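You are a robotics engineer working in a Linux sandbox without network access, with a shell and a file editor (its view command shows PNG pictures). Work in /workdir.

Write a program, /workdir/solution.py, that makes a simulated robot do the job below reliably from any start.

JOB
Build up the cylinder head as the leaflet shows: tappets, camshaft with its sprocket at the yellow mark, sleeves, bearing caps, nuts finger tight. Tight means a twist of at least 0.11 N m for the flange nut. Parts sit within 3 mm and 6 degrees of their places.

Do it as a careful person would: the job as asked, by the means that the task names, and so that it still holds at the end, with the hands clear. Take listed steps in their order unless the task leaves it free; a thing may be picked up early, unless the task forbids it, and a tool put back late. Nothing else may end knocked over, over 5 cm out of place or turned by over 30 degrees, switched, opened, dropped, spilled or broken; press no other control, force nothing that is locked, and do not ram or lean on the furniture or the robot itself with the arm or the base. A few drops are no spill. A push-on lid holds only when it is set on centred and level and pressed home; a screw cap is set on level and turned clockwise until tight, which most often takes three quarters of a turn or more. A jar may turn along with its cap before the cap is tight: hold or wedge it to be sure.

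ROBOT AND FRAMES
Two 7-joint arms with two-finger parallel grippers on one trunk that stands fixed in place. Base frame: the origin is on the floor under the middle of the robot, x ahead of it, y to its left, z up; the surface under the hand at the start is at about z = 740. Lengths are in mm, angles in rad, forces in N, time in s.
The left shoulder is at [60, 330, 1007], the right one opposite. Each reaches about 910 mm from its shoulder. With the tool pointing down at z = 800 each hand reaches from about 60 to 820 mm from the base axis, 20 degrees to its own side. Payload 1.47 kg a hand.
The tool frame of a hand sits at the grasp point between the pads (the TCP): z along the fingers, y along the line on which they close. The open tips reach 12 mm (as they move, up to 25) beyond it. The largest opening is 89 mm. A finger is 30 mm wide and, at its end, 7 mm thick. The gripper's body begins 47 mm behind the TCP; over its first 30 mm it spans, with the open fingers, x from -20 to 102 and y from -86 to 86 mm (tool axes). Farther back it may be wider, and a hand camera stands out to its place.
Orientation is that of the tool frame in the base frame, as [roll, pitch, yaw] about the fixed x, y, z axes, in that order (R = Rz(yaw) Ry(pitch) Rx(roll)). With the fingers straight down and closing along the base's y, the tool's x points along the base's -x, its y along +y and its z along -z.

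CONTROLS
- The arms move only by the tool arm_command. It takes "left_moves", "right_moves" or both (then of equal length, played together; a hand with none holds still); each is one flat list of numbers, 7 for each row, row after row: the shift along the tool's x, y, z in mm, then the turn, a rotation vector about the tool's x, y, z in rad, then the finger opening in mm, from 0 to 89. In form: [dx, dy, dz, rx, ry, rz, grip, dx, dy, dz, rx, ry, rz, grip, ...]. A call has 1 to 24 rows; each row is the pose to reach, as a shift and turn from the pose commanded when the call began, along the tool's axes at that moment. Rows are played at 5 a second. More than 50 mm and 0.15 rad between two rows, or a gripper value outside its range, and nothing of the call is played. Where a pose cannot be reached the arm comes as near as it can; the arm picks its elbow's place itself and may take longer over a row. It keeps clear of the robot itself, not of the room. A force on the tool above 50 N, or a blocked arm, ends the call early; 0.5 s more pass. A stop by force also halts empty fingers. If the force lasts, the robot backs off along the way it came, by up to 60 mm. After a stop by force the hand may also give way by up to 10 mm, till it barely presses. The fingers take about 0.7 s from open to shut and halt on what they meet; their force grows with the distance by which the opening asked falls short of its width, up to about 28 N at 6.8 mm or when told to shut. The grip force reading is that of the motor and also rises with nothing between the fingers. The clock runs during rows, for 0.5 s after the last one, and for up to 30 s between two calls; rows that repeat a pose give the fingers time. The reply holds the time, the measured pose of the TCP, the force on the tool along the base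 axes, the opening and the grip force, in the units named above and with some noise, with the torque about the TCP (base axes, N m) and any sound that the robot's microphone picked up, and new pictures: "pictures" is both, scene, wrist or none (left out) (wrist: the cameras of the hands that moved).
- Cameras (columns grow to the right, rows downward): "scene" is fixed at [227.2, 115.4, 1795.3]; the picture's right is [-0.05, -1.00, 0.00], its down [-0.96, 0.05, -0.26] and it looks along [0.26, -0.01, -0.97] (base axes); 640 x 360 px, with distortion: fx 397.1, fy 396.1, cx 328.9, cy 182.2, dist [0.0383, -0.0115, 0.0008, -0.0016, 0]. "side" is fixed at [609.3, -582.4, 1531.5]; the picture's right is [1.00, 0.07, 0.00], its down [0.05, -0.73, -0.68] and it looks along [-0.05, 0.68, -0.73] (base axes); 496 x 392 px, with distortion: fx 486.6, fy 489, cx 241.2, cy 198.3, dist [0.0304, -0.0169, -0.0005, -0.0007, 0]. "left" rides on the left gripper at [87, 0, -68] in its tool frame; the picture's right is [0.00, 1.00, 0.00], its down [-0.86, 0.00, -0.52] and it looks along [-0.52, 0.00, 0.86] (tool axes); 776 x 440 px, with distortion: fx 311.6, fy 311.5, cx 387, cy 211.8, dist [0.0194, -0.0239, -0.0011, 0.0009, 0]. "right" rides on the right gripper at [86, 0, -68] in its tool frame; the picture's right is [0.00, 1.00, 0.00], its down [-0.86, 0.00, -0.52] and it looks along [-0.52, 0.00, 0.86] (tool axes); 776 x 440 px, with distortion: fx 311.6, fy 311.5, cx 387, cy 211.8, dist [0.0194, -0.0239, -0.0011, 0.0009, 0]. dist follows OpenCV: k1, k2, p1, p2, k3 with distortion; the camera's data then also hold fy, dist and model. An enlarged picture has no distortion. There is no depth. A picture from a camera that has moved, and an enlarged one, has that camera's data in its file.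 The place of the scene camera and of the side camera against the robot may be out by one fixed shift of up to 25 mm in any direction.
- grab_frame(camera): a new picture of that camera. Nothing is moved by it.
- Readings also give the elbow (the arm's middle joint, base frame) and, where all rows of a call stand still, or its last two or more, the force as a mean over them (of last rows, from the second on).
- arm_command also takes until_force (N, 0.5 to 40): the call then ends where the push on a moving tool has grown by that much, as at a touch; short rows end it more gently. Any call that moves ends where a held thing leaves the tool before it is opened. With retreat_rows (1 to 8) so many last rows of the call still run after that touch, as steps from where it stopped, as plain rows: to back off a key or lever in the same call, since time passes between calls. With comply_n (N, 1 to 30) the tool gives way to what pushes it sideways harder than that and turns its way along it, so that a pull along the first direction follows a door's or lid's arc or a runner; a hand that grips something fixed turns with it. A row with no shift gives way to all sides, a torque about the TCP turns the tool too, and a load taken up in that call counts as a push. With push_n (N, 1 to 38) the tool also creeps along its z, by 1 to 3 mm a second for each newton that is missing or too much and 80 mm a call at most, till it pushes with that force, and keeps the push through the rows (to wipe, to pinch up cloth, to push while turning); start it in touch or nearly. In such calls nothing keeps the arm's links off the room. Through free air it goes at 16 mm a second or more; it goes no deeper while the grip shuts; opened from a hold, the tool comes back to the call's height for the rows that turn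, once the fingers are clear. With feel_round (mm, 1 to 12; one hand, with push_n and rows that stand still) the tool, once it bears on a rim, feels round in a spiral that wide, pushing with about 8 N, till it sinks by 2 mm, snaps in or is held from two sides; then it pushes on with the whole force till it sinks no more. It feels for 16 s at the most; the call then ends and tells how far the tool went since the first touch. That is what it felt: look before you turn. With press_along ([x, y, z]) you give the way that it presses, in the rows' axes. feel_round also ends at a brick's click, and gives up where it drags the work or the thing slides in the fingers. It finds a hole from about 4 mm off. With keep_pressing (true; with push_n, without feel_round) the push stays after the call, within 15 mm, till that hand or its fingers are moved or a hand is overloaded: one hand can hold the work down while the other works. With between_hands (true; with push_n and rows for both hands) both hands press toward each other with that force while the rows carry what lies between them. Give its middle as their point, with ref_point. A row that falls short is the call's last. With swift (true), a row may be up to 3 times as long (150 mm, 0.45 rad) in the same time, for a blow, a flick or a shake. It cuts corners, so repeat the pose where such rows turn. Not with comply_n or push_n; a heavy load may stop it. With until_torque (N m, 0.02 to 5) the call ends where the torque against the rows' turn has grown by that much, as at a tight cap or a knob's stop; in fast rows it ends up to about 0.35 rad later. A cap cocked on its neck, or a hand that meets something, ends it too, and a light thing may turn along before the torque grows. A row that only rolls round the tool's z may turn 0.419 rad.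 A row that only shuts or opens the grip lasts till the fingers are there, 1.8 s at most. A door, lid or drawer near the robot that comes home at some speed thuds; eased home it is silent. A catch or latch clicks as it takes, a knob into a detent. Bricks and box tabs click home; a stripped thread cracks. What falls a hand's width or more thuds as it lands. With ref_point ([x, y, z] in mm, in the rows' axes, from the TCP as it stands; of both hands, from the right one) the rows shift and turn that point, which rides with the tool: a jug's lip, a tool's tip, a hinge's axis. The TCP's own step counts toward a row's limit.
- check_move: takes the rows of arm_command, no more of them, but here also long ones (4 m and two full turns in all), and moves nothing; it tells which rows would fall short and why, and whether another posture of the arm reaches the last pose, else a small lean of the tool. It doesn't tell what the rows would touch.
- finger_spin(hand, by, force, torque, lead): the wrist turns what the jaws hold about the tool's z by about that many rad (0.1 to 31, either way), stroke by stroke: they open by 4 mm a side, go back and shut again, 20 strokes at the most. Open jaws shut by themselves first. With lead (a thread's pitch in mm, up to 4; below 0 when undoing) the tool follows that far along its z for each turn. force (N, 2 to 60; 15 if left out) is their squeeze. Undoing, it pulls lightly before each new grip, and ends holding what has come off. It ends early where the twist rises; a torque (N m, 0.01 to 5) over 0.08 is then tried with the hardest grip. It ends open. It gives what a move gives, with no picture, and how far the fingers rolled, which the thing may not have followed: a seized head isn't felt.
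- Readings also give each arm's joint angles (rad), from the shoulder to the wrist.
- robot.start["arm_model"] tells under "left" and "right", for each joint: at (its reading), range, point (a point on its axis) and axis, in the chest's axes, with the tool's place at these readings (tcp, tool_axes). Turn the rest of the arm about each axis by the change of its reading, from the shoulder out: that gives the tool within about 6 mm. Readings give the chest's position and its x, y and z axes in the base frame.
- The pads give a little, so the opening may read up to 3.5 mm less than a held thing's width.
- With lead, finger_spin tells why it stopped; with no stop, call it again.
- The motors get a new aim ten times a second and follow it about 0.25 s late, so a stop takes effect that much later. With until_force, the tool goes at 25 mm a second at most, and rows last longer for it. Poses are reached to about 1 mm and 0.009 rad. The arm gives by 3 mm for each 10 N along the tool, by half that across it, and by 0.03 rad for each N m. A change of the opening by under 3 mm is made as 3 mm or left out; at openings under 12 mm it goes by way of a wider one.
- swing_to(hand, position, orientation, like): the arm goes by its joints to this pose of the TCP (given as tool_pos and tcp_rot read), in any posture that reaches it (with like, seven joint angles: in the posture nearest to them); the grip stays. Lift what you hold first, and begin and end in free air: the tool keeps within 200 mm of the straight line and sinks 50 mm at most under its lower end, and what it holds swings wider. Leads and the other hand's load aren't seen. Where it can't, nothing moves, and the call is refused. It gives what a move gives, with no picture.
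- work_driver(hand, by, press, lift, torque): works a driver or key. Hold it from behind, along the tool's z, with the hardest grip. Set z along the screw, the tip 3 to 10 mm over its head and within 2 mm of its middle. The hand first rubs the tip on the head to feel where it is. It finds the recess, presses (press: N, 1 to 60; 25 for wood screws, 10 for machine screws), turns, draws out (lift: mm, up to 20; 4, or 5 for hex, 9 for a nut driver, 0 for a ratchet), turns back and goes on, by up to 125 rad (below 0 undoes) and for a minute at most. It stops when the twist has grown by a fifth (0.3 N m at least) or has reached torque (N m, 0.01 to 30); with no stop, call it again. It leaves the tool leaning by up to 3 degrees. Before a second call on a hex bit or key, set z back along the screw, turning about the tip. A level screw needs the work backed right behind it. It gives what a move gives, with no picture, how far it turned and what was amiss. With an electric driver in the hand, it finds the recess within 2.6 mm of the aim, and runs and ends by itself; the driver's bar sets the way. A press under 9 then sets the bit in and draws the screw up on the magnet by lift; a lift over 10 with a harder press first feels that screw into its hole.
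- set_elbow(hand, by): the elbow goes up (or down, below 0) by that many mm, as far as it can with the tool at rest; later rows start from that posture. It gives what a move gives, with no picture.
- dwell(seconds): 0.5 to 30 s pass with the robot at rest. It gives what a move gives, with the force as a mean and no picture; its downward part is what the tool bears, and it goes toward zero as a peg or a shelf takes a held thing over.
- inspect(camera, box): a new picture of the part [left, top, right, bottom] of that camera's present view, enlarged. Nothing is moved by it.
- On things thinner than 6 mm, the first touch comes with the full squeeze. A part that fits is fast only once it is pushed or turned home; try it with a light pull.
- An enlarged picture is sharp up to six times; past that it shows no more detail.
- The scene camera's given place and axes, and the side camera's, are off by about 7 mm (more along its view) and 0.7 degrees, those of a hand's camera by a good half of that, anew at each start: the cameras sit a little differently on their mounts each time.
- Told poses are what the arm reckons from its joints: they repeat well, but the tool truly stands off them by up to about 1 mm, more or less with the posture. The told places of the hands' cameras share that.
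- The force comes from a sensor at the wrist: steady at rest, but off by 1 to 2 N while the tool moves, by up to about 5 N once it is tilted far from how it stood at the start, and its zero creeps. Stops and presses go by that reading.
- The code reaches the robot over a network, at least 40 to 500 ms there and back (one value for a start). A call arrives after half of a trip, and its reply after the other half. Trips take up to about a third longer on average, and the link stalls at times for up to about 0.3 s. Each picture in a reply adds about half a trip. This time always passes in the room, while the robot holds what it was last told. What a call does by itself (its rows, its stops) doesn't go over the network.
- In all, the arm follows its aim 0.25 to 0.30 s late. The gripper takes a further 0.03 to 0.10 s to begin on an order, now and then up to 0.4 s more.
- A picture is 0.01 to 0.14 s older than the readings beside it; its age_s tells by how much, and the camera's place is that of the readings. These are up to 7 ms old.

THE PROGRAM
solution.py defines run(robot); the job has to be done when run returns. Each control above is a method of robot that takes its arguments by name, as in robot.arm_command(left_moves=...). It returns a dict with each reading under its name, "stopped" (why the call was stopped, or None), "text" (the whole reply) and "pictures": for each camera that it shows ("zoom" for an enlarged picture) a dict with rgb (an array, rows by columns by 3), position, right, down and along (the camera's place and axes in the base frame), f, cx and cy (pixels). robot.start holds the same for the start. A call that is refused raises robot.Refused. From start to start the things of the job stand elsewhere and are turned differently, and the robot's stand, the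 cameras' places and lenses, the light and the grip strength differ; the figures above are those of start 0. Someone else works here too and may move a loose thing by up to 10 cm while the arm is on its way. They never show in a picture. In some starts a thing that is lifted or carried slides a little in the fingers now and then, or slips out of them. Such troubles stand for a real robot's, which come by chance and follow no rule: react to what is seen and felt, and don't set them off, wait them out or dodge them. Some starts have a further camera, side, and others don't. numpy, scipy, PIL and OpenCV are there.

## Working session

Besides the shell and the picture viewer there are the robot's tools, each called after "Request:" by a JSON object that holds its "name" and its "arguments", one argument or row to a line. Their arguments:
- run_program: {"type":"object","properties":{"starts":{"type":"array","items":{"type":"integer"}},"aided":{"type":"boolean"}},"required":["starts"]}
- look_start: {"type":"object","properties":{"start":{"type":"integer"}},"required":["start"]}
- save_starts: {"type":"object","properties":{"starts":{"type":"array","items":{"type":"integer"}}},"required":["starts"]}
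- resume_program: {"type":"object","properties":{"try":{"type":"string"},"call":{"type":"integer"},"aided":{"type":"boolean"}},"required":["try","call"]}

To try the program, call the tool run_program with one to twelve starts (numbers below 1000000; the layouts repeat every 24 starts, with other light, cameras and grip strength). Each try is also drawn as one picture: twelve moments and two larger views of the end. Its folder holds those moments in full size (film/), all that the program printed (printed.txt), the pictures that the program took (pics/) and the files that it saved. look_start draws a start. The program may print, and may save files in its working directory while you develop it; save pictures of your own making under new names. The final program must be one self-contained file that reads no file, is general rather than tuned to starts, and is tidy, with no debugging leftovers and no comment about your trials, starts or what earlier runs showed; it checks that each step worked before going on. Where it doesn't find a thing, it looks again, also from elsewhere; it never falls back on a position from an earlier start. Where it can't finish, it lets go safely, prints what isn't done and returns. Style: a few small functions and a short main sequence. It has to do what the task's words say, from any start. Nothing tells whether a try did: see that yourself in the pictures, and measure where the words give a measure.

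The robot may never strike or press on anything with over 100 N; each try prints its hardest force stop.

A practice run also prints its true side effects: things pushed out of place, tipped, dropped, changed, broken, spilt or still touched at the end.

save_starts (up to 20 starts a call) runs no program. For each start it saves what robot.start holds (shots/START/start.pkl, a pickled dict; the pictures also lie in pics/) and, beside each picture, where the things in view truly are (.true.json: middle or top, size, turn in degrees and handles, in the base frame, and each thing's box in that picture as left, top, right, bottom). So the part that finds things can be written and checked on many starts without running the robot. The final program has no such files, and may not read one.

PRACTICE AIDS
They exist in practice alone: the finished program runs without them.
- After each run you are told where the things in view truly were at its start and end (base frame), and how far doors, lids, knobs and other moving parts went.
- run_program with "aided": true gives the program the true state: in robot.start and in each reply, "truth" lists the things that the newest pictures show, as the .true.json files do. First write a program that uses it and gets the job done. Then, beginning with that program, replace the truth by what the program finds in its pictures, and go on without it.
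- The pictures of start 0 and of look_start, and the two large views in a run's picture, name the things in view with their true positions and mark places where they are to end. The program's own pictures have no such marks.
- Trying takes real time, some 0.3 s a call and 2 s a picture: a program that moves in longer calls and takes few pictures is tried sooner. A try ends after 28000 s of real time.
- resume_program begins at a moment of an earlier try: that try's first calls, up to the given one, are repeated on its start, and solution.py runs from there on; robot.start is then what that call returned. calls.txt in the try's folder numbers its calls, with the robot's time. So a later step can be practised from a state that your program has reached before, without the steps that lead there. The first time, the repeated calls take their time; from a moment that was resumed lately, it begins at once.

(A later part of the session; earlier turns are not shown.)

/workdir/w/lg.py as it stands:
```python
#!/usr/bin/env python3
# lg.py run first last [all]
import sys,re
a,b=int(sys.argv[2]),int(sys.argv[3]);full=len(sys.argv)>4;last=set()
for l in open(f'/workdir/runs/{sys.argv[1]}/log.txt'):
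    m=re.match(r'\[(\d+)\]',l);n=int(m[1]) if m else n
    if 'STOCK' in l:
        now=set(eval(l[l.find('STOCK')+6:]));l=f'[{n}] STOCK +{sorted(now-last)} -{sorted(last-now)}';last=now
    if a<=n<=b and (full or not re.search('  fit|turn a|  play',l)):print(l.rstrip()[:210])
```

```bash
cd /workdir && python3 w/lg.py 031_start13 55 215 all | grep -v "ident\|STOCK +\[\] -\[\]" | cut -c1-215
```

```text
[55] STOCK +[] -[('nut', 743, -260)]
[57] PICK sleeve left at [574.47 248.55] [ -0. -42.  80.] -> [-115. -189.] [  -0.   35. -100.] drop 16 comfort 61 75 t 132
[60]   fit see_loose sleeve d [ 0.06  0.05  0.    0.    0.   -0.  ] score 0.91
[60]   fit see_loose sleeve d [-0.29 -0.11  0.    0.    0.   -0.  ] score 0.87
[62]   play <genexpr> l 10 err [ 0.21 -0.67 -0.22] z 772.1 F [-0.9 -0.4  0.1] T [-0.01 -0.09 -0.08] gap 22.8
[64] SETDOWN [561.6  130.16 745.8 ] hand [573.1 243.  792.2] 12.1 [([635.0, 288.0, 748.0], 0), ([574.0, 248.0, 768.0], 0)]
[67]   play <genexpr> l 23 err [ 0.43 -0.63 18.92] z 769.8 F [-0.7 -0.2  0.6] T [-0.05 -0.09 -0.06] gap 12.1 stopped in row 12 (left hand): the force on the tool changed by as much as
[69] AFTER [([635.0, 288.0, 748.0], 0), ([558.0, 119.0, 746.0], 90)]
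[73] EXAMINE sleeve [560. 122. 748.] -> (array([556.9, 121.6, 746.8]), array([-0.17, -0.99, -0.  ])) 0.89 [([635.0, 288.0, 748.0], 0), ([558.0, 119.0, 746.0], 90)] t 183
[75] PICK sleeve left at [555.62 113.68] [ 0.  9. -9.] -> [-100. -194.] [ -0.  18. -30.] drop 4 comfort 72 93 t 238
[77] STOCK +[('sle~0', 556, 121)] -[('sle', 574, 248)]
[78]   fit see_loose sleeve d [-0.07  0.12  0.    0.    0.    0.05] score 0.84
[78]   fit see_loose sleeve d [ 0.62 -0.55  0.    0.   -0.   -0.08] score 0.89
[80]   play <genexpr> l 10 err [-0.25 -0.06  0.12] z 770.4 F [-0.1  0.1  0.2] T [-0.02 -0.02  0.01] gap 26.9
[82] SETDOWN [556.24 115.54 745.94] hand [548.3 122.6 790.1] 16.0 [([635.0, 288.0, 748.0], 0), ([557.0, 120.0, 766.0], 90)]
[84]   play <genexpr> l 23 err [-0.27  0.32  8.98] z 771.9 F [0.2 0.4 0.4] T [-0.11  0.    0.03] gap 16.0 stopped in row 19 (left hand): the force on the tool changed by as much as
[86] AFTER [([635.0, 288.0, 748.0], 0), ([560.0, 121.0, 746.0], 90)]
[90] EXAMINE sleeve [560. 122. 746.] -> (array([559.4, 123.2, 747.5]), array([0.51, 0.86, 0.  ])) 0.90 [([635.0, 288.0, 748.0], 0), ([560.0, 121.0, 746.0], 90)] t 284
[92] PICK sleeve left at [555.39 116.27] [  2. -57.  58.] -> [-110. -191.] [ -0.  10. -80.] drop 6 comfort 46 68 t 303
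[95] STOCK +[('sle~0', 559, 123), ('sma', 485, 170)] -[('sle~0', 556, 121)]
[95] TROUBLE in pick a part has been moved
[95] SETDOWN [555.39 116.27 747.47] hand [553.12 113.93 807.51] 22.4 [([635.0, 288.0, 748.0], 0), ([560.0, 121.0, 746.0], 90)]
[97] AFTER [([635.0, 288.0, 748.0], 0), ([560.0, 121.0, 746.0], 90)]
[99] PICK sleeve left at [555.39 116.27] [  2. -57.  58.] -> [-110. -191.] [ -0.  10. -80.] drop 6 comfort 46 68 t 321
[102]   fit see_loose sleeve d [-0.04 -0.04  0.   -0.    0.   -0.09] score 0.84
[102]   fit see_loose sleeve d [ 0.3   0.12  0.    0.    0.   -0.17] score 0.83
[104]   play settle l 2 err [-0.35 -0.35  0.14] z 794.6 F [-1.6 -0.5  0.3] T [-0.05 -0.07 -0.15] gap 22.4
[105]   play <genexpr> l 11 err [-0.05 -0.55  0.54] z 770.0 F [-1.7 -0.6  0.8] T [-0.08 -0.05 -0.15] gap 22.4
[107] SETDOWN [559.7  125.54 757.05] hand [554.  112.8 790.2] 12.1 [([635.0, 288.0, 748.0], 0), ([559.0, 122.0, 766.0], 90)]
[109]   play move l 15 err [-0.12 -0.48  0.49] z 795.2 F [-0.5  0.1  0.1] T [-0.03 -0.07  0.  ] gap 0.0 stopped in row 15 (left hand): the held thing left the tool; the commanded
[111] AFTER [([635.0, 288.0, 748.0], 0), ([566.0, 104.0, 746.0], 90)]
[115] EXAMINE sleeve [560. 122. 750.] -> (array([564.7, 106.4, 744.8]), array([ 0.41, -0.91, -0.01])) 0.90 [([635.0, 288.0, 748.0], 0), ([566.0, 104.0, 746.0], 90)] t 368
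[117] PICK sleeve left at [568.02  99.1 ] [ 1. -6. 24.] -> [-100. -194.] [ -0.   3. -30.] drop 4 comfort 41 61 t 421
[119] STOCK +[('sle~0', 564, 106)] -[('sle~0', 559, 123)]
[120]   fit see_loose sleeve d [-0.08  0.1  -0.   -0.    0.   -0.22] score 0.71
[120]   fit see_loose sleeve d [-0.13 -1.42  0.   -0.    0.   -0.83] score 0.72
[122]   play <genexpr> l 11 err [ 0.26  0.49 -0.25] z 767.7 F [-0.2 -0.1  0.4] T [ 0.01 -0.02  0.01] gap 26.9
[124] SETDOWN [556.24 115.54 745.94] hand [574.  109.2 788. ] 16.0 [([635.0, 288.0, 748.0], 0), ([565.0, 105.0, 766.0], 90)]
[126]   play <genexpr> l 23 err [-0.1  -0.02  9.17] z 768.5 F [0.  0.  0.5] T [ 0.01 -0.02  0.01] gap 16.0 stopped in row 19 (left hand): the force on the tool changed by as much as
[128] AFTER [([635.0, 288.0, 748.0], 0), ([556.0, 123.0, 746.0], 90)]
[132] EXAMINE sleeve [560. 122. 746.] -> (array([555.9, 125.3, 746.8]), array([0.5 , 0.87, 0.  ])) 0.91 [([635.0, 288.0, 748.0], 0), ([556.0, 123.0, 746.0], 90)] t 472
[134] PICK sleeve left at [551.93 118.39] [  2. -42.  59.] -> [-110. -190.] [  -0.   25. -100.] drop 6 comfort 55 72 t 490
[136] STOCK +[('sle~0', 555, 125)] -[('sle~0', 564, 106)]
[137]   fit see_loose sleeve d [-0.    0.04  0.    0.    0.    0.46] score 0.98
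[137]   fit see_loose sleeve d [0.14 0.18 0.   0.   0.   0.29] score 0.93
[139]   play settle l 2 err [-0.38 -0.69  0.87] z 797.0 F [-1.2 -0.5  0.2] T [ 0.   -0.1  -0.08] gap 22.4
[140]   play <genexpr> l 11 err [-0.48 -0.39  0.57] z 771.7 F [-1.3 -0.4  0.1] T [ 0.   -0.11 -0.08] gap 22.4
[142] SETDOWN [560.78 125.54 757.05] hand [552.6 120.4 791.6] 12.1 [([635.0, 288.0, 748.0], 0), ([555.0, 124.0, 765.0], 90)]
[143]   play move l 24 err [-0.38 -0.84  0.37] z 814.6 F [-0.6 -0.3  0.3] T [ 0.   -0.09 -0.04] gap 0.0 stopped in row 24 (left hand): the held thing left the tool; the commanded
[145] AFTER [([635.0, 288.0, 748.0], 0), ([559.0, 113.0, 748.0], 0)]
[149] EXAMINE sleeve [560. 122. 750.] -> (array([558.4, 115.6, 747. ]), array([0.  , 0.01, 1.  ])) 1.00 [([635.0, 288.0, 748.0], 0), ([559.0, 113.0, 748.0], 0)] t 533
[151] PICK small tappet left at [543.44  34.82] [ -0. -42.  60.] -> [ -32. -207.] [  -0.   35. -100.] drop 8 comfort 72 75 t 552
[153] STOCK +[('sle', 558, 115)] -[('sle~0', 555, 125)]
[154]   fit see_loose small tappet d [-0.09 -0.13  0.    0.    0.    0.  ] score 0.98
[154]   fit see_loose small tappet d [0.21 0.78 0.   0.   0.   0.  ] score 0.98
[156]   play <genexpr> l 11 err [-0.18 -0.26  0.33] z 772.9 F [-1.3 -0.3  0.3] T [-0.03 -0.1  -0.09] gap 38.8
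[158] SETDOWN [539.12  48.48 753.31] hand [540.1  30.4 792.5] 28.1 [([599.0, 181.0, 754.0], 0), ([485.0, 169.0, 754.0], 0), ([543.0, 34.0, 774.0], 0)]
[161]   play <genexpr> l 22 err [-0.29 -0.01  9.42] z 768.1 F [-0.9 -0.5  0.7] T [-0.03 -0.09 -0.06] gap 28.1 stopped in row 19 (left hand): the force on the tool changed by as much as
[163] AFTER [([599.0, 181.0, 754.0], 0), ([485.0, 169.0, 754.0], 0), ([536.0, 31.0, 754.0], 90)]
[167] EXAMINE small tappet [537.  35. 756.] -> (array([535.8,  32.9, 753. ]), array([-0.18, -0.98, -0.01])) 0.91 [([599.0, 181.0, 754.0], 0), ([485.0, 169.0, 754.0], 0), ([536.0, 31.0, 754.0], 90)] t 600
[169] PICK small tappet left at [538.28  46.64] [  12.  -56. -110.] -> [ -21. -212.] [ -0.  13. -40.] drop 0 comfort 28 83 t 627
[171] STOCK +[('sma~-0', 535, 32)] -[('sma', 543, 34)]
[172]   fit see_loose small tappet d [ 0.1   0.1  -0.    0.    0.    0.06] score 0.73
[172]   fit see_loose small tappet d [ 1.04 -0.83  0.   -0.    0.   -0.05] score 0.69
[174]   play settle l 2 err [0.69 0.33 0.05] z 800.0 F [0.4 0.6 1.6] T [ 0.2   0.04 -0.04] gap 38.8
[175]   play <genexpr> l 11 err [ 0.39 -0.27  0.05] z 775.0 F [0.5 0.5 1.6] T [ 0.21  0.05 -0.05] gap 38.8
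[177] SETDOWN [533.15  38.04 770.62] hand [536.6  43.9 794.7] 28.1 [([599.0, 181.0, 754.0], 0), ([485.0, 169.0, 754.0], 0), ([536.0, 31.0, 773.0], 90)]
[180]   play <genexpr> l 23 err [-0.21  0.24  9.3 ] z 777.1 F [0.  0.3 0.7] T [-0.01 -0.02  0.01] gap 28.1 stopped in row 20 (left hand): the force on the tool changed by as much as
[182] AFTER [([599.0, 181.0, 754.0], 0), ([485.0, 169.0, 754.0], 0), ([544.0, 29.0, 754.0], 180)]
[186] EXAMINE small tappet [537.  35. 757.] -> (array([543. ,  30.6, 753.4]), array([-0.  ,  0.01, -1.  ])) 0.91 [([599.0, 181.0, 754.0], 0), ([485.0, 169.0, 754.0], 0), ([544.0, 29.0, 754.0], 180)] t 679
[188] PICK small tappet right at [543.1   30.53] [  0. -57. -40.] -> [ -30. -203.] [-0. 11. 60.] drop 0 comfort 50 62 t 735
[190] STOCK +[('sma~-1', 543, 30)] -[('sma~-0', 535, 32)]
[191]   fit see_loose small tappet d [-0.    0.08  0.   -0.   -0.   -0.  ] score 0.88
[191]   fit see_loose small tappet d [ 0.62 -1.16  0.   -0.   -0.   -0.  ] score 0.87
[193]   play settle r 2 err [-0.53 -0.83 -0.07] z 794.8 F [ 0.  -0.2  0.6] T [ 0.16  0.17 -0.05] gap 38.8
[194]   play <genexpr> r 11 err [-0.03 -0.03 -0.37] z 769.5 F [-0.1 -0.3  0.6] T [ 0.15  0.15 -0.03] gap 38.8
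[196] SETDOWN [543.25  46.29 763.01] hand [535.2  35.6 790. ] 28.1 [([599.0, 181.0, 754.0], 0), ([485.0, 169.0, 754.0], 0), ([543.0, 29.0, 774.0], 180)]
[198]   play move r 10 err [-0.61 -0.6  18.84] z 817.6 F [-0.1 -0.3  0.3] T [ 0.05 -0.01 -0.03] gap 0.0 stopped in row 10 (right hand): the held thing left the tool; the commanded
[200] AFTER [([599.0, 181.0, 754.0], 0), ([485.0, 169.0, 754.0], 0), ([1193.0, 679.0, 179.0], 90)]
[206] EXAMINE small tappet [537.  35. 758.] -> None 0.00 [([599.0, 181.0, 754.0], 0), ([485.0, 169.0, 754.0], 0), ([1211.0, 668.0, 179.0], 90)] t 783
```

```bash
cd /workdir && ls && wc -l src/* && cat build.sh && cat dbuild.py
```

```text
__pycache__
bak
build.sh
dbuild.py
pics
runs
shots
solution.py
src
start0
w
  316 src/a_geometry.py
  132 src/b_vision.py
  204 src/c_hand.py
  246 src/d_parts.py
   16 src/dbg_gather.py
   22 src/dbg_survey.py
  278 src/e_plan.py
  300 src/f_work.py
   36 src/g_main.py
  124 src/zdebug.txt
 1674 total
#!/bin/sh
# ./build.sh [debug files...]
cd /workdir && cat src/[a-z]_*.py "$@" > solution.py && python3 -m py_compile solution.py && wc -l solution.py
#!/usr/bin/env python3
# dbuild.py [stop=N] [resume=run/cpNN.pkl] [extra=file]
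import sys,glob,base64,pickle,py_compile
o=dict(a.split('=') for a in sys.argv[1:])
s=''.join(open(f).read() for f in sorted(glob.glob('/workdir/src/[a-z]_*.py')))
r=''
if 'resume' in o:b=open(o['resume'],'rb').read();r=base64.b64encode(b).decode();print('resume at call',pickle.loads(b)['call'])
s+=f"\nDROPS=[{o.get('drops','')}]\nSTOP={o.get('stop',99)}\nRESUME={r!r}\n"+open('/workdir/src/zdebug.txt').read()
if 'extra' in o:s+=open(o['extra']).read()
open('/workdir/solution.py','w').write(s);py_compile.compile('/workdir/solution.py',doraise=True)
```

```bash
cd /workdir && cat src/a_geometry.py src/c_hand.py
```

```text
"""Build up the cylinder head: tappets, camshaft, sleeves, bearing caps, nuts.

Poses are 4x4 matrices in the base frame, lengths mm, angles rad. The head's own
frame has x towards the yellow mark, y towards the leaflet and z up from the bench.
"""
import itertools
from copy import copy
from dataclasses import dataclass, field, replace
from functools import lru_cache

import cv2
import numpy as np
from numpy.linalg import inv, norm
from scipy.ndimage import find_objects, label, map_coordinates, maximum_filter
from scipy.optimize import least_squares
from scipy.spatial.transform import Rotation

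BENCH = 740.0
QUARTER = np.pi / 2
ALL_ROUND = np.radians(np.arange(0, 360, 10))


class Trouble(Exception):
    """A step did not work."""


# ---------------------------------------------------------------- geometry

def frame(x=0.0, y=0.0, z=0.0, yaw=0.0, pitch=0.0, roll=0.0):
    (sr, sp, sy), (cr, cp, cy) = np.sin([roll, pitch, yaw]), np.cos([roll, pitch, yaw])
    return np.array([[cy * cp, cy * sp * sr - sy * cr, cy * sp * cr + sy * sr, x],
                     [sy * cp, sy * sp * sr + cy * cr, sy * sp * cr - cy * sr, y],
                     [-sp, cp * sr, cp * cr, z], [0, 0, 0, 1]])


def from_twist(twist):
    """The pose for a shift and a rotation vector."""
    pose = frame(*twist[:3])
    pose[:3, :3] = Rotation.from_rotvec(twist[3:]).as_matrix()
    return pose


def to_twist(pose):
    return np.r_[pose[:3, 3], Rotation.from_matrix(pose[:3, :3]).as_rotvec()]


def apply(pose, points):
    return np.asarray(points, float) @ pose[:3, :3].T + pose[:3, 3]


def raised(pose, by):
    return frame(z=by) @ pose


def spun(pose, turn, about=None):
    """The pose turned about the upright through a point, or through its own origin."""
    pivot = frame(*(pose[:3, 3] if about is None else about))
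    return pivot @ frame(yaw=turn) @ inv(pivot) @ pose


def heading(pose):
    return np.arctan2(pose[1, 0], pose[0, 0])


def apart(a, b):
    return norm(a[:3, 3] - b[:3, 3])


def unit(vectors):
    return vectors / (norm(vectors, axis=-1, keepdims=True) + 1e-9)


def outline(corners, spacing):
    """Points along a closed polygon, each followed by the direction of its side."""
    rows = []
    for a, b in zip(corners, np.roll(corners, -1, axis=0)):
        count = int(np.ceil(norm(b - a) / spacing - 1e-6))
        rows += [np.r_[a + (b - a) * (k + 0.5) / count, unit(b - a)] for k in range(count)]
    return np.array(rows)


def ring(radius, z, x=0.0, y=0.0, sides=32, spacing=9.0):
    angles = np.arange(sides) * 2 * np.pi / sides
    return outline(np.c_[x + radius * np.cos(angles), y + radius * np.sin(angles), np.full(sides, z)], spacing)


@dataclass
class Solid:
    """A box about the origin of `pose` whose four edges along z are rounded."""
    pose: np.ndarray
    half: tuple
    radius: float = 0.0

    def moved(self, pose):
        return Solid(pose @ self.pose, self.half, self.radius)

    def rim(self, z, spacing):
        corners = []
        for k, signs in enumerate([(1, 1), (-1, 1), (-1, -1), (1, -1)]):
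            centre = (np.array(self.half[:2]) - self.radius) * signs
            for angle in np.linspace(k, k + 1, 9) * QUARTER:
                corners.append([*(centre + self.radius * np.array([np.cos(angle), np.sin(angle)])), z])
        rows = outline(np.array(corners), spacing)
        return np.c_[apply(self.pose, rows[:, :3]), rows[:, 3:] @ self.pose[:3, :3].T]

    def flanks(self, eye, spacing):
        """The two lines that bound a cylinder as seen from `eye`."""
        x, y, _ = apply(inv(self.pose), eye)
        spread = np.arccos(min(1.0, self.radius / (np.hypot(x, y) + 1e-9)))
        heights = np.arange(spacing / 2 - self.half[2], self.half[2], spacing)
        points = [[self.radius * np.cos(a), self.radius * np.sin(a), z]
                  for a in np.arctan2(y, x) + np.array([-spread, spread]) for z in heights]
        return np.c_[apply(self.pose, points), np.tile(self.pose[:3, 2], (len(points), 1))]

    def skin(self, spacing):
        axes = [np.linspace(-h, h, 1 + int(np.ceil(2 * h / spacing))) for h in self.half]
        points = np.array(list(itertools.product(*axes)))
        return apply(self.pose, points[(np.abs(points) >= np.array(self.half) - 1e-6).any(1)])


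def block(x0, x1, y0, y1, z0, z1, radius=0.0):
    half = abs(x1 - x0) / 2, abs(y1 - y0) / 2, abs(z1 - z0) / 2
    return Solid(frame((x0 + x1) / 2, (y0 + y1) / 2, (z0 + z1) / 2), half, radius)


def post(radius, z0, z1, x=0.0, y=0.0):
    return Solid(frame(x, y, (z0 + z1) / 2), (radius, radius, (z1 - z0) / 2), radius)


def rod(radius, x0, x1, y=0.0, z=0.0):
    return Solid(frame((x0 + x1) / 2, y, z, pitch=QUARTER), (radius, radius, (x1 - x0) / 2), radius)


def distance_to(solids):
    """A function that gives each point's distance from the nearest solid, negative inside."""
    poses = np.array([inv(s.pose) for s in solids])
    halves = np.array([s.half for s in solids])[:, :, None]
    radii = np.array([s.radius for s in solids])[:, None]

    def distance(points):
        x, y, z = (np.abs(poses[:, :3, :3] @ points.T + poses[:, :3, 3:]) - halves).transpose(1, 0, 2)
        return corner(corner(x + radii, y + radii) - radii, z).min(0)

    def corner(a, b):
        return np.hypot(np.maximum(a, 0), np.maximum(b, 0)) + np.minimum(np.maximum(a, b), 0)

    return distance


def within(reach, point, solids):
    """The solids that come this near to the point, and the bench."""
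    return [solid for solid in solids if distance_to([solid])(point[None])[0] < reach] + [post(3000, 0, BENCH)]


@dataclass(eq=False)
class Shape:
    """What a part looks like: its body, its sharp edges, the height of its main face and the turns that change its look."""
    name: str
    solids: list
    edges: np.ndarray
    face: float
    cylinders: list = field(default_factory=list)
    turns: tuple = (0.0,)

    def middle(self, pose):
        return apply(pose, [0, 0, self.face / 2])

    def laid(self, pose, place):
        """The pose, shifted so that the part rests on the place."""
        return frame(*place - np.r_[self.middle(pose)[:2], apply(pose, self.edges[:, :3])[:, 2].min()]) @ pose

    def placed(self, pose):
        return [solid.moved(pose) for solid in self.solids]

    def visible(self, pose, eye, blockers=()):
        """The edge points that can be seen and told apart from `eye`, and the edges' directions there."""
        local_eye = apply(inv(pose), eye)
        rows = np.vstack([self.edges] + [c.flanks(local_eye, 1.5) for c in self.cylinders])
        points, directions = apply(pose, rows[:, :3]), rows[:, 3:] @ pose[:3, :3].T
        distance = distance_to(self.placed(pose) + list(blockers))
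        rays, length = unit(eye - points), norm(eye - points, axis=1) - 30
        travelled, clear = np.full(len(points), 1.0), np.ones(len(points), bool)
        for step in range(16):
            going = clear & (travelled < length)
            room = distance(points[going] + rays[going] * travelled[going, None])
            clear[going] = room > -0.25
            travelled[going] += np.maximum(room, 1.0 + step / 2)
        _, distinct = np.unique(np.round(rays[clear] * length.mean()), axis=0, return_index=True)
        return points[clear][distinct], directions[clear][distinct]


# ---------------------------------------------------------------- the parts

BORES = {-119: 14.0, -81: 16.5, -19: 16.5, 19: 14.0, 81: 14.0, 119: 16.5}   # x: tappet radius
TOWERS = (-50, 50)
STUD_Y = 26
BORE_RIM, TOWER_TOP, STUD_TOP = 76.0, 109.7, 139.0


def head_shape():
    solids = [block(-171, 171, -72, 72, 0, 6), block(-148, 148, -57.5, 57.5, 6, 58)]
    edges = [block(-148, 148, -57.5, 57.5, 58, 66).rim(4, 3.0)]
    for side in (-1, 1):
        solids += [block(-148, 148, 51.5 * side, 57.5 * side, 50, 66), block(142 * side, 148 * side, -57.5, 57.5, 50, 66)]
    for x, radius in BORES.items():
        solids.append(post(radius + 3.5, 50, BORE_RIM, x))
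        edges += [ring(radius + 3.5, BORE_RIM, x), ring(radius + 1.25, BORE_RIM, x)]
    for x in TOWERS:
        tower = block(x - 9.75, x + 9.75, -35.75, 35.75, 50, TOWER_TOP, 9.75)
        top = tower.rim(tower.half[2], 2.0)
        solids.append(tower)
        edges += [top[np.abs(top[:, 1]) > 14], ring(6.65, TOWER_TOP, x, -STUD_Y)]
        for y in (-STUD_Y, STUD_Y):
            solids += [post(4, TOWER_TOP, STUD_TOP - 2, x, y), post(3, STUD_TOP - 2, STUD_TOP, x, y)]
            edges.append(ring(3, STUD_TOP, x, y))
    return Shape("head", solids, np.vstack(edges), BORE_RIM)


def tappet_shape(name, radius):
    """Closed at the top and hollow from below."""
    body = post(radius, 0, 28)
    edges = [ring(radius - 0.2, 27.6, sides=64), ring(radius, 1), ring(radius - 0.9, 0), ring(radius - 2, 0, sides=64)]
    return Shape(name, [body], np.vstack(edges), 28, [body])


def sleeve_shape():
    body = post(6, 0, 16)
    return Shape("sleeve", [body], np.vstack([ring(r, z) for r in (4.3, 6) for z in (0, 16)]), 16, [body])


def cap_shape():
    """The arrow and the wide hole are at -y, as on the head."""
    body = block(-9.85, 9.85, -35.85, 35.85, 0, 20, 9.85)
    arrow = outline(np.array([[0, -8.5, 20.3], [6, 3.5, 20.3], [-6, 3.5, 20.3]]), 1.5)
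    foot = body.rim(-10, 4.0)
    edges = [body.rim(10, 2.0), foot[np.abs(foot[:, 1]) > 14], arrow]
    edges += [ring(radius, z, y=y) for radius, y in ((6.7, -STUD_Y), (4.75, STUD_Y)) for z in (0, 20)]
    notches = rod(12, -9.85, 9.85, z=-0.6)
    edges += [rim[rim[:, 2] > 0] for rim in (notches.rim(-9.85, 2.0), notches.rim(9.85, 2.0))]
    ends = [post(9.85, 0, 20, y=y) for y in (-STUD_Y, STUD_Y)]
    return Shape("bearing cap", [body], np.vstack(edges), 20, ends, np.radians(np.arange(0, 360, 6)))


def nut_shape():
    """Two flats face along y."""
    edges = [ring(7.5, 11.5, sides=6, spacing=0.8), ring(4.3, 11.5), ring(9, 2), ring(9, 0), ring(4.3, 0)]
    return Shape("nut", [post(9, 0, 2), post(6.9, 2, 11.5)], np.vstack(edges), 11.5, turns=np.radians([0, 15, 30, 45]))


def lobe_outline(x, angle):
    """A base circle and a smaller nose circle, `angle` from +y towards +z, joined by their tangents."""
    normals = np.array([[0, np.cos(a), np.sin(a)] for a in np.arange(40) * np.pi / 20])
    nose = 12 * np.array([0, np.cos(angle), np.sin(angle)])
    return outline(np.where((normals @ nose + 7 > 13)[:, None], nose + 7 * normals, 13 * normals) + [x, 0, 0], 2.5)


def camshaft_shape():
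    """The axis is x, with the origin midway between the journals and the sprocket at +x."""
    cylinders = [rod(10.3, -135, 155)] + [rod(12, x - 11, x + 11) for x in TOWERS]
    solids = cylinders + [rod(15.5, 36, 39), rod(15.5, 61, 64), rod(25, 155, 162)]
    edges = [s.rim(end * s.half[2], 9.0) for s in solids for end in (-1, 1)]
    for x, angle in zip(BORES, np.radians([266, 26, 146, 26, 146, 266])):
        solids = solids + [rod(13, x - 6, x + 6), rod(7, x - 6, x + 6, 12 * np.cos(angle), 12 * np.sin(angle))]
        edges += [lobe_outline(x - 6, angle), lobe_outline(x + 6, angle)]
    return Shape("camshaft", solids, np.vstack(edges), 0, cylinders, np.radians(np.arange(0, 360, 3)))


HEAD, CAMSHAFT, SLEEVE, CAP, NUT = head_shape(), camshaft_shape(), sleeve_shape(), cap_shape(), nut_shape()
SMALL_TAPPET, LARGE_TAPPET = tappet_shape("small tappet", 14.0), tappet_shape("large tappet", 16.5)


@dataclass(eq=False)
class Part:
    shape: Shape
    pose: np.ndarray

    @property
    def solids(self):
        return self.shape.placed(self.pose)

    @property
    def middle(self):
        return self.shape.middle(self.pose)

    @property
    def upright(self):
        return self.pose[2, 2] > 0.9


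SEATS = [   # in the head's frame and in the leaflet's order; of the tappets, the cramped ones come first
    *(Part(SMALL_TAPPET if BORES[x] < 15 else LARGE_TAPPET, frame(x, 0, 61)) for x in (19, -19, 81, -81, -119, 119)),
    Part(CAMSHAFT, frame(0, 0, 110)),
    *(Part(SLEEVE, frame(x, -STUD_Y, 105)) for x in TOWERS),
    *(Part(CAP, frame(x, 0, 111)) for x in TOWERS),
    *(Part(NUT, frame(x, y, 131)) for y in (STUD_Y, -STUD_Y) for x in TOWERS),
]


def tip_length(gap):
    """How far the finger tips stand out beyond the TCP; they swing on 55 mm links."""
    return np.sqrt(55 ** 2 - (gap / 2 - 9) ** 2) - 30


def finger_solids(gap):
    tip, solids = tip_length(gap), []
    for side in (-1, 1):
        for width, thickness, near, far in (15, 7, 0, 45), (8, 13, 11, 30), (14, 20, 27, 60), (8, 31, 38, 60):
            solids.append(block(-width, width, side * gap / 2, side * (gap / 2 + thickness), tip - far, tip - near))
    return solids


def body_solids(gap):
    """The finger links, the gripper's housing with the box on its back, and the camera."""
    links = 52 + 0.45 * gap
    return [block(-8, 8, -links, links, -80, -32), block(-22, 28, -52, 52, -85, -47), block(-37, 38, -52, 52, -200, -85),
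            block(-56, -28, -17, 17, -125, -86), block(70, 110, -25, 25, -110, -55)]

# ---------------------------------------------------------------- the arms

CLEAR, CRUISE = 918.0, 955.0   # TCP heights at which the fingers, and all that they may hold, are above the studs


def attitude(yaw, lean=0.0, roll=0.0):
    """Fingers down with the camera towards `yaw`, tips swung that way by `lean` and sideways by `roll`."""
    return frame(yaw=yaw, pitch=-lean, roll=np.pi + roll)


def angles_of(pose):
    """A tool's roll, pitch and yaw, counted from fingers straight down."""
    return np.array([np.arctan2(-pose[2, 1], -pose[2, 2]), np.arcsin(-pose[2, 0]), heading(pose)])


def line(start, goal, step):
    """Poses at most `step` apart on the straight way to `goal`."""
    turn = angles_of(goal) - angles_of(start)
    count = 1 + int(max(apart(start, goal) / step, norm(turn) / 0.13))
    return [frame(*start[:3, 3] + share * (goal - start)[:3, 3], *(angles_of(start) + share * turn)[::-1]) @ attitude(0)
            for share in np.arange(1, count + 1) / count]


class Hand:
    """One arm with its gripper and camera."""

    def __init__(self, robot, side):
        self.robot, self.side = robot, side
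        self.note(robot.start)
        self.outward = 1 if side == "left" else -1
        self.shoulder = np.array(robot.start["chest position"]) + [60, 330 * self.outward, 0]
        self.aim, self.grip = self.pose, 89.0   # what the arm and the fingers were last told
        self.correction = np.eye(4)
        self.lens = View(robot.start["pictures"][side], self.correction)
        self.mount = inv(self.pose) @ self.lens.told
        self.rest = frame(300, 400 * self.outward, 1120) @ attitude(0)
        self.head = None

    def reading(self, name):
        return np.array(self.reply[f"{self.side}_{name}"])

    def note(self, reply):
        self.reply = reply
        self.pose = frame(*self.reading("tool_pos"), *self.reading("tcp_rot")[::-1])
        self.gap = float(self.reading("finger_gap"))

    def bearing(self, pose):
        return np.arctan2(*(pose[:3, 3] - self.shoulder)[1::-1])

    def comfort(self, pose):
        """Room left (as mm) before the arm is stretched, folded up, straight in the wrist or wound up."""
        axis = pose[:3, 2]
        flange = pose[:3, 3] - 247 * axis - self.shoulder
        outward = unit(flange - axis * (flange @ axis))
        wrist = flange - 76 * outward
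        span, level = norm(wrist), norm(wrist[:2])
        slope = np.arctan2(wrist[2], level) - np.arccos(np.clip((span ** 2 + 34700) / (702.4 * span), -1, 1)) - 0.22
        forearm = np.r_[np.cos(slope) * wrist[:2] / level, np.sin(slope)]
        yaw = heading(pose)
        return min(644 - span, level - 200, 150 * (forearm @ outward - 0.3), 500 * (-0.45 - axis[2]),
                   100 * (2.5 - max(abs(yaw), abs(yaw - self.bearing(pose)))))

    def within_reach(self, pose):
        """The pose, moved towards or away from the shoulder as far as the arm needs."""
        way = np.r_[unit((pose[:3, 3] - self.shoulder)[:2]), 0]
        shifted = [frame(*way * by) @ pose for by in sorted(range(-300, 301, 5), key=abs)]
        return next((p for p in shifted if self.comfort(p) > 5), pose)

    def play(self, poses, grips=None, **options):
        """One row for each pose; tells whether the call was stopped."""
        back, grips = inv(self.aim), grips or [self.grip] * len(poses)
        rows = [float(v) for pose, grip in zip(poses, grips) for v in (*to_twist(back @ pose), grip)]
        self.note(self.robot.arm_command(**{f"{self.side}_moves": rows}, **options))
        stopped = self.reply["stopped"] is not None
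        self.aim, self.grip = self.pose if stopped or "push_n" in options else poses[-1], grips[-1]
        return stopped

    def move(self, *goals, step=45.0):
        """Go straight from pose to pose through free air."""
        path = [pose for start, goal in zip((self.aim, *goals), goals) for pose in line(start, goal, step)]
        for first in range(0, len(path), 24):
            if self.play(path[first:first + 24]):
                raise Trouble(f"the {self.side} arm was {self.reply['stopped']}")
        lag = to_twist(inv(self.aim) @ self.pose)
        self.aim = self.aim @ from_twist(lag if norm(lag[:3]) > 1.5 else 0.35 * lag)

    def feel(self, goal, force=6.0, step=2.5):
        """Go slowly to the pose; tells whether something was met on the way."""
        path = line(self.aim, goal, step)
        return any(self.play(path[first:first + 24], until_force=force) for first in range(0, len(path), 24))

    def feel_round(self):
        """Circle under a light push until what is held sinks into its seat."""
        self.play([self.aim] * 2, push_n=10.0, feel_round=3.0, press_along=(-self.aim[2, :3]).tolist())

    def bear_down(self, force, floor):
        """Push straight down in small steps, easing off any side load, but no lower than `floor`."""
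        for _ in range(20):
            load = self.reading("wrist_force")
            step = frame(*0.25 * load[:2], -min(4.0, 0.6 * (force - load[2]) + 0.5))
            if load[2] > force - 1 or self.pose[2, 3] < floor or self.play([step @ self.aim] * 2):
                return

    def set_grip(self, gap):
        self.play([self.aim], [np.clip(gap, 0.0, 89.0)])

    def settle(self, goal):
        """Go to the pose and take out what the arm falls short by."""
        for allowed in 2, 2, 3:
            self.move(goal, step=20.0)
            if apart(self.pose, goal) > 0.9:
                self.play([goal] * 2)
            if apart(self.pose, goal) < allowed:
                return
        raise Trouble(f"the {self.side} arm fell short")

    def way_up(self, pose):
        clear = raised(pose, max(0.0, CLEAR - pose[2, 3]))
        return [clear, self.within_reach(raised(clear, max(0.0, CRUISE - clear[2, 3])))]

    def travel(self, goal, step=45.0):
        """Go up, across and down to the pose."""
        self.move(*self.way_up(self.pose), *self.way_up(goal)[::-1], goal, step=step)

    def swing_to_rest(self):
        """Take a fresh posture, elbow up and wrist unwound."""
        swivel = -self.outward * float(self.bearing(self.rest))
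        self.note(self.robot.swing_to(hand=self.side, position=self.rest[:3, 3].tolist(), orientation=[np.pi, 0.0, 0.0],
                                      like=[swivel, -0.7, 0.0, 2.2, 0.0, 1.6, swivel]))
        self.aim = self.pose

    def park(self):
        if apart(self.pose, self.rest) > 10:
            self.travel(self.rest)
            self.swing_to_rest()

    def look(self, at=None, width=None):
        """A picture, enlarged to about `width` mm around the point `at` if that is given."""
        if at is None:
            picture = self.robot.grab_frame(camera=self.side)["pictures"][self.side]
        else:
            self.lens.pose = self.pose @ self.mount @ self.correction
            size = self.lens.size
            half = size * np.clip(width / self.lens.pixel_size(at) / size[0], 1 / 6, 0.9) / 2
            centre = np.clip(self.lens.project([at])[0], half, size - half)
            box = [int(v) for v in (*(centre - half), *(centre + half))]
            picture = self.robot.inspect(camera=self.side, box=box)["pictures"]["zoom"]
        view = View(picture, self.correction)
        self.pose = view.told @ inv(self.mount)
        view.fingers = [solid.moved(self.pose) for solid in finger_solids(self.gap)]
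        return view

    def camera_over(self, point, height, yaw=0.0, lean=0.54):
        """The tool pose, within reach, that has the camera `height` above the point."""
        turned = attitude(yaw, lean)
        return self.within_reach(frame(*point + [0, 0, height] - (turned @ self.mount)[:3, 3]) @ turned)


# ---------------------------------------------------------------- finding the head

def fit_head(hand, guess, play):
    """The head's pose as one enlarged picture shows it; `play` is how far off the guess may be."""
    view = hand.look(apply(guess, [0, 0, 100]), 360)
    starts = [pose for by in (-8, 0, 8) for pose in search(view, HEAD, raised(guess, by), play, np.radians([-2, -1, 0, 1, 2]))]
    fits = [refine(view, HEAD, refine(view, HEAD, pose, FREE, 3.0)[0], FREE) for pose in starts]
    return view, *max(fits + [(guess, 0.0)], key=lambda fit: fit[1])


def find_head(hand):
    for x, y in (520, 40), (400, 40), (560, 200), (400, 200):
        hand.move(hand.camera_over(np.array([x, y * hand.outward, BENCH]), 470))
        view = hand.look()
        for pose in search(view, HEAD, frame(x + 60, 0, BENCH, -QUARTER), 330, np.radians(np.arange(-30, 31, 2)), count=3):
            pose = search(view, HEAD, pose, 30, np.radians([-2, -1, 0, 1, 2]))[0]
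            _, pose, score = fit_head(hand, pose, 20)
            if score > 0.5:
                return frame(*pose[:2, 3], BENCH, heading(pose))
    raise Trouble("the cylinder head was not found")


def calibrate(hand, guess):
    """See the head from several sides; find where it stands and how the camera really sits on the hand."""
    sightings = []
    for turn, lean, ahead in (0.0, 0.1, 60), (-1.1, 0.5, 0), (0.0, 0.7, -40), (1.1, 0.5, 0):
        yaw = hand.bearing(guess) * 0.7 + turn
        hand.move(hand.camera_over(apply(guess, [0, ahead, 0]), 370, yaw, lean))
        view, pose, score = fit_head(hand, guess, 20)
        if score > 0.5:
            points = HEAD.visible(pose, view.eye, view.fingers)[0][::5]
            points = points[view.inside(view.project(points))]
            sightings.append((view, apply(inv(pose), points), view.project(points), view.pixel_size(pose[:3, 3])))
    if len(sightings) < 3:
        raise Trouble(f"the {hand.side} camera did not see the head well")

    def misfit(values):
        head, correction = guess @ frame(*values[:4]), from_twist(values[4:])
        errors = [(view.project(apply(head, points), view.told @ correction) - pixels).ravel() * size / np.sqrt(len(points))
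                  for view, points, pixels, size in sightings]
        return np.concatenate(errors + [[(head[2, 3] - BENCH) * 0.3], values[4:7] * 0.03, values[7:] * 20])

    values = least_squares(misfit, np.zeros(10), x_scale=[1, 1, 1, 0.01, 1, 1, 1, 0.01, 0.01, 0.01]).x
    hand.head, hand.correction = guess @ frame(*values[:4]), from_twist(values[4:])
```

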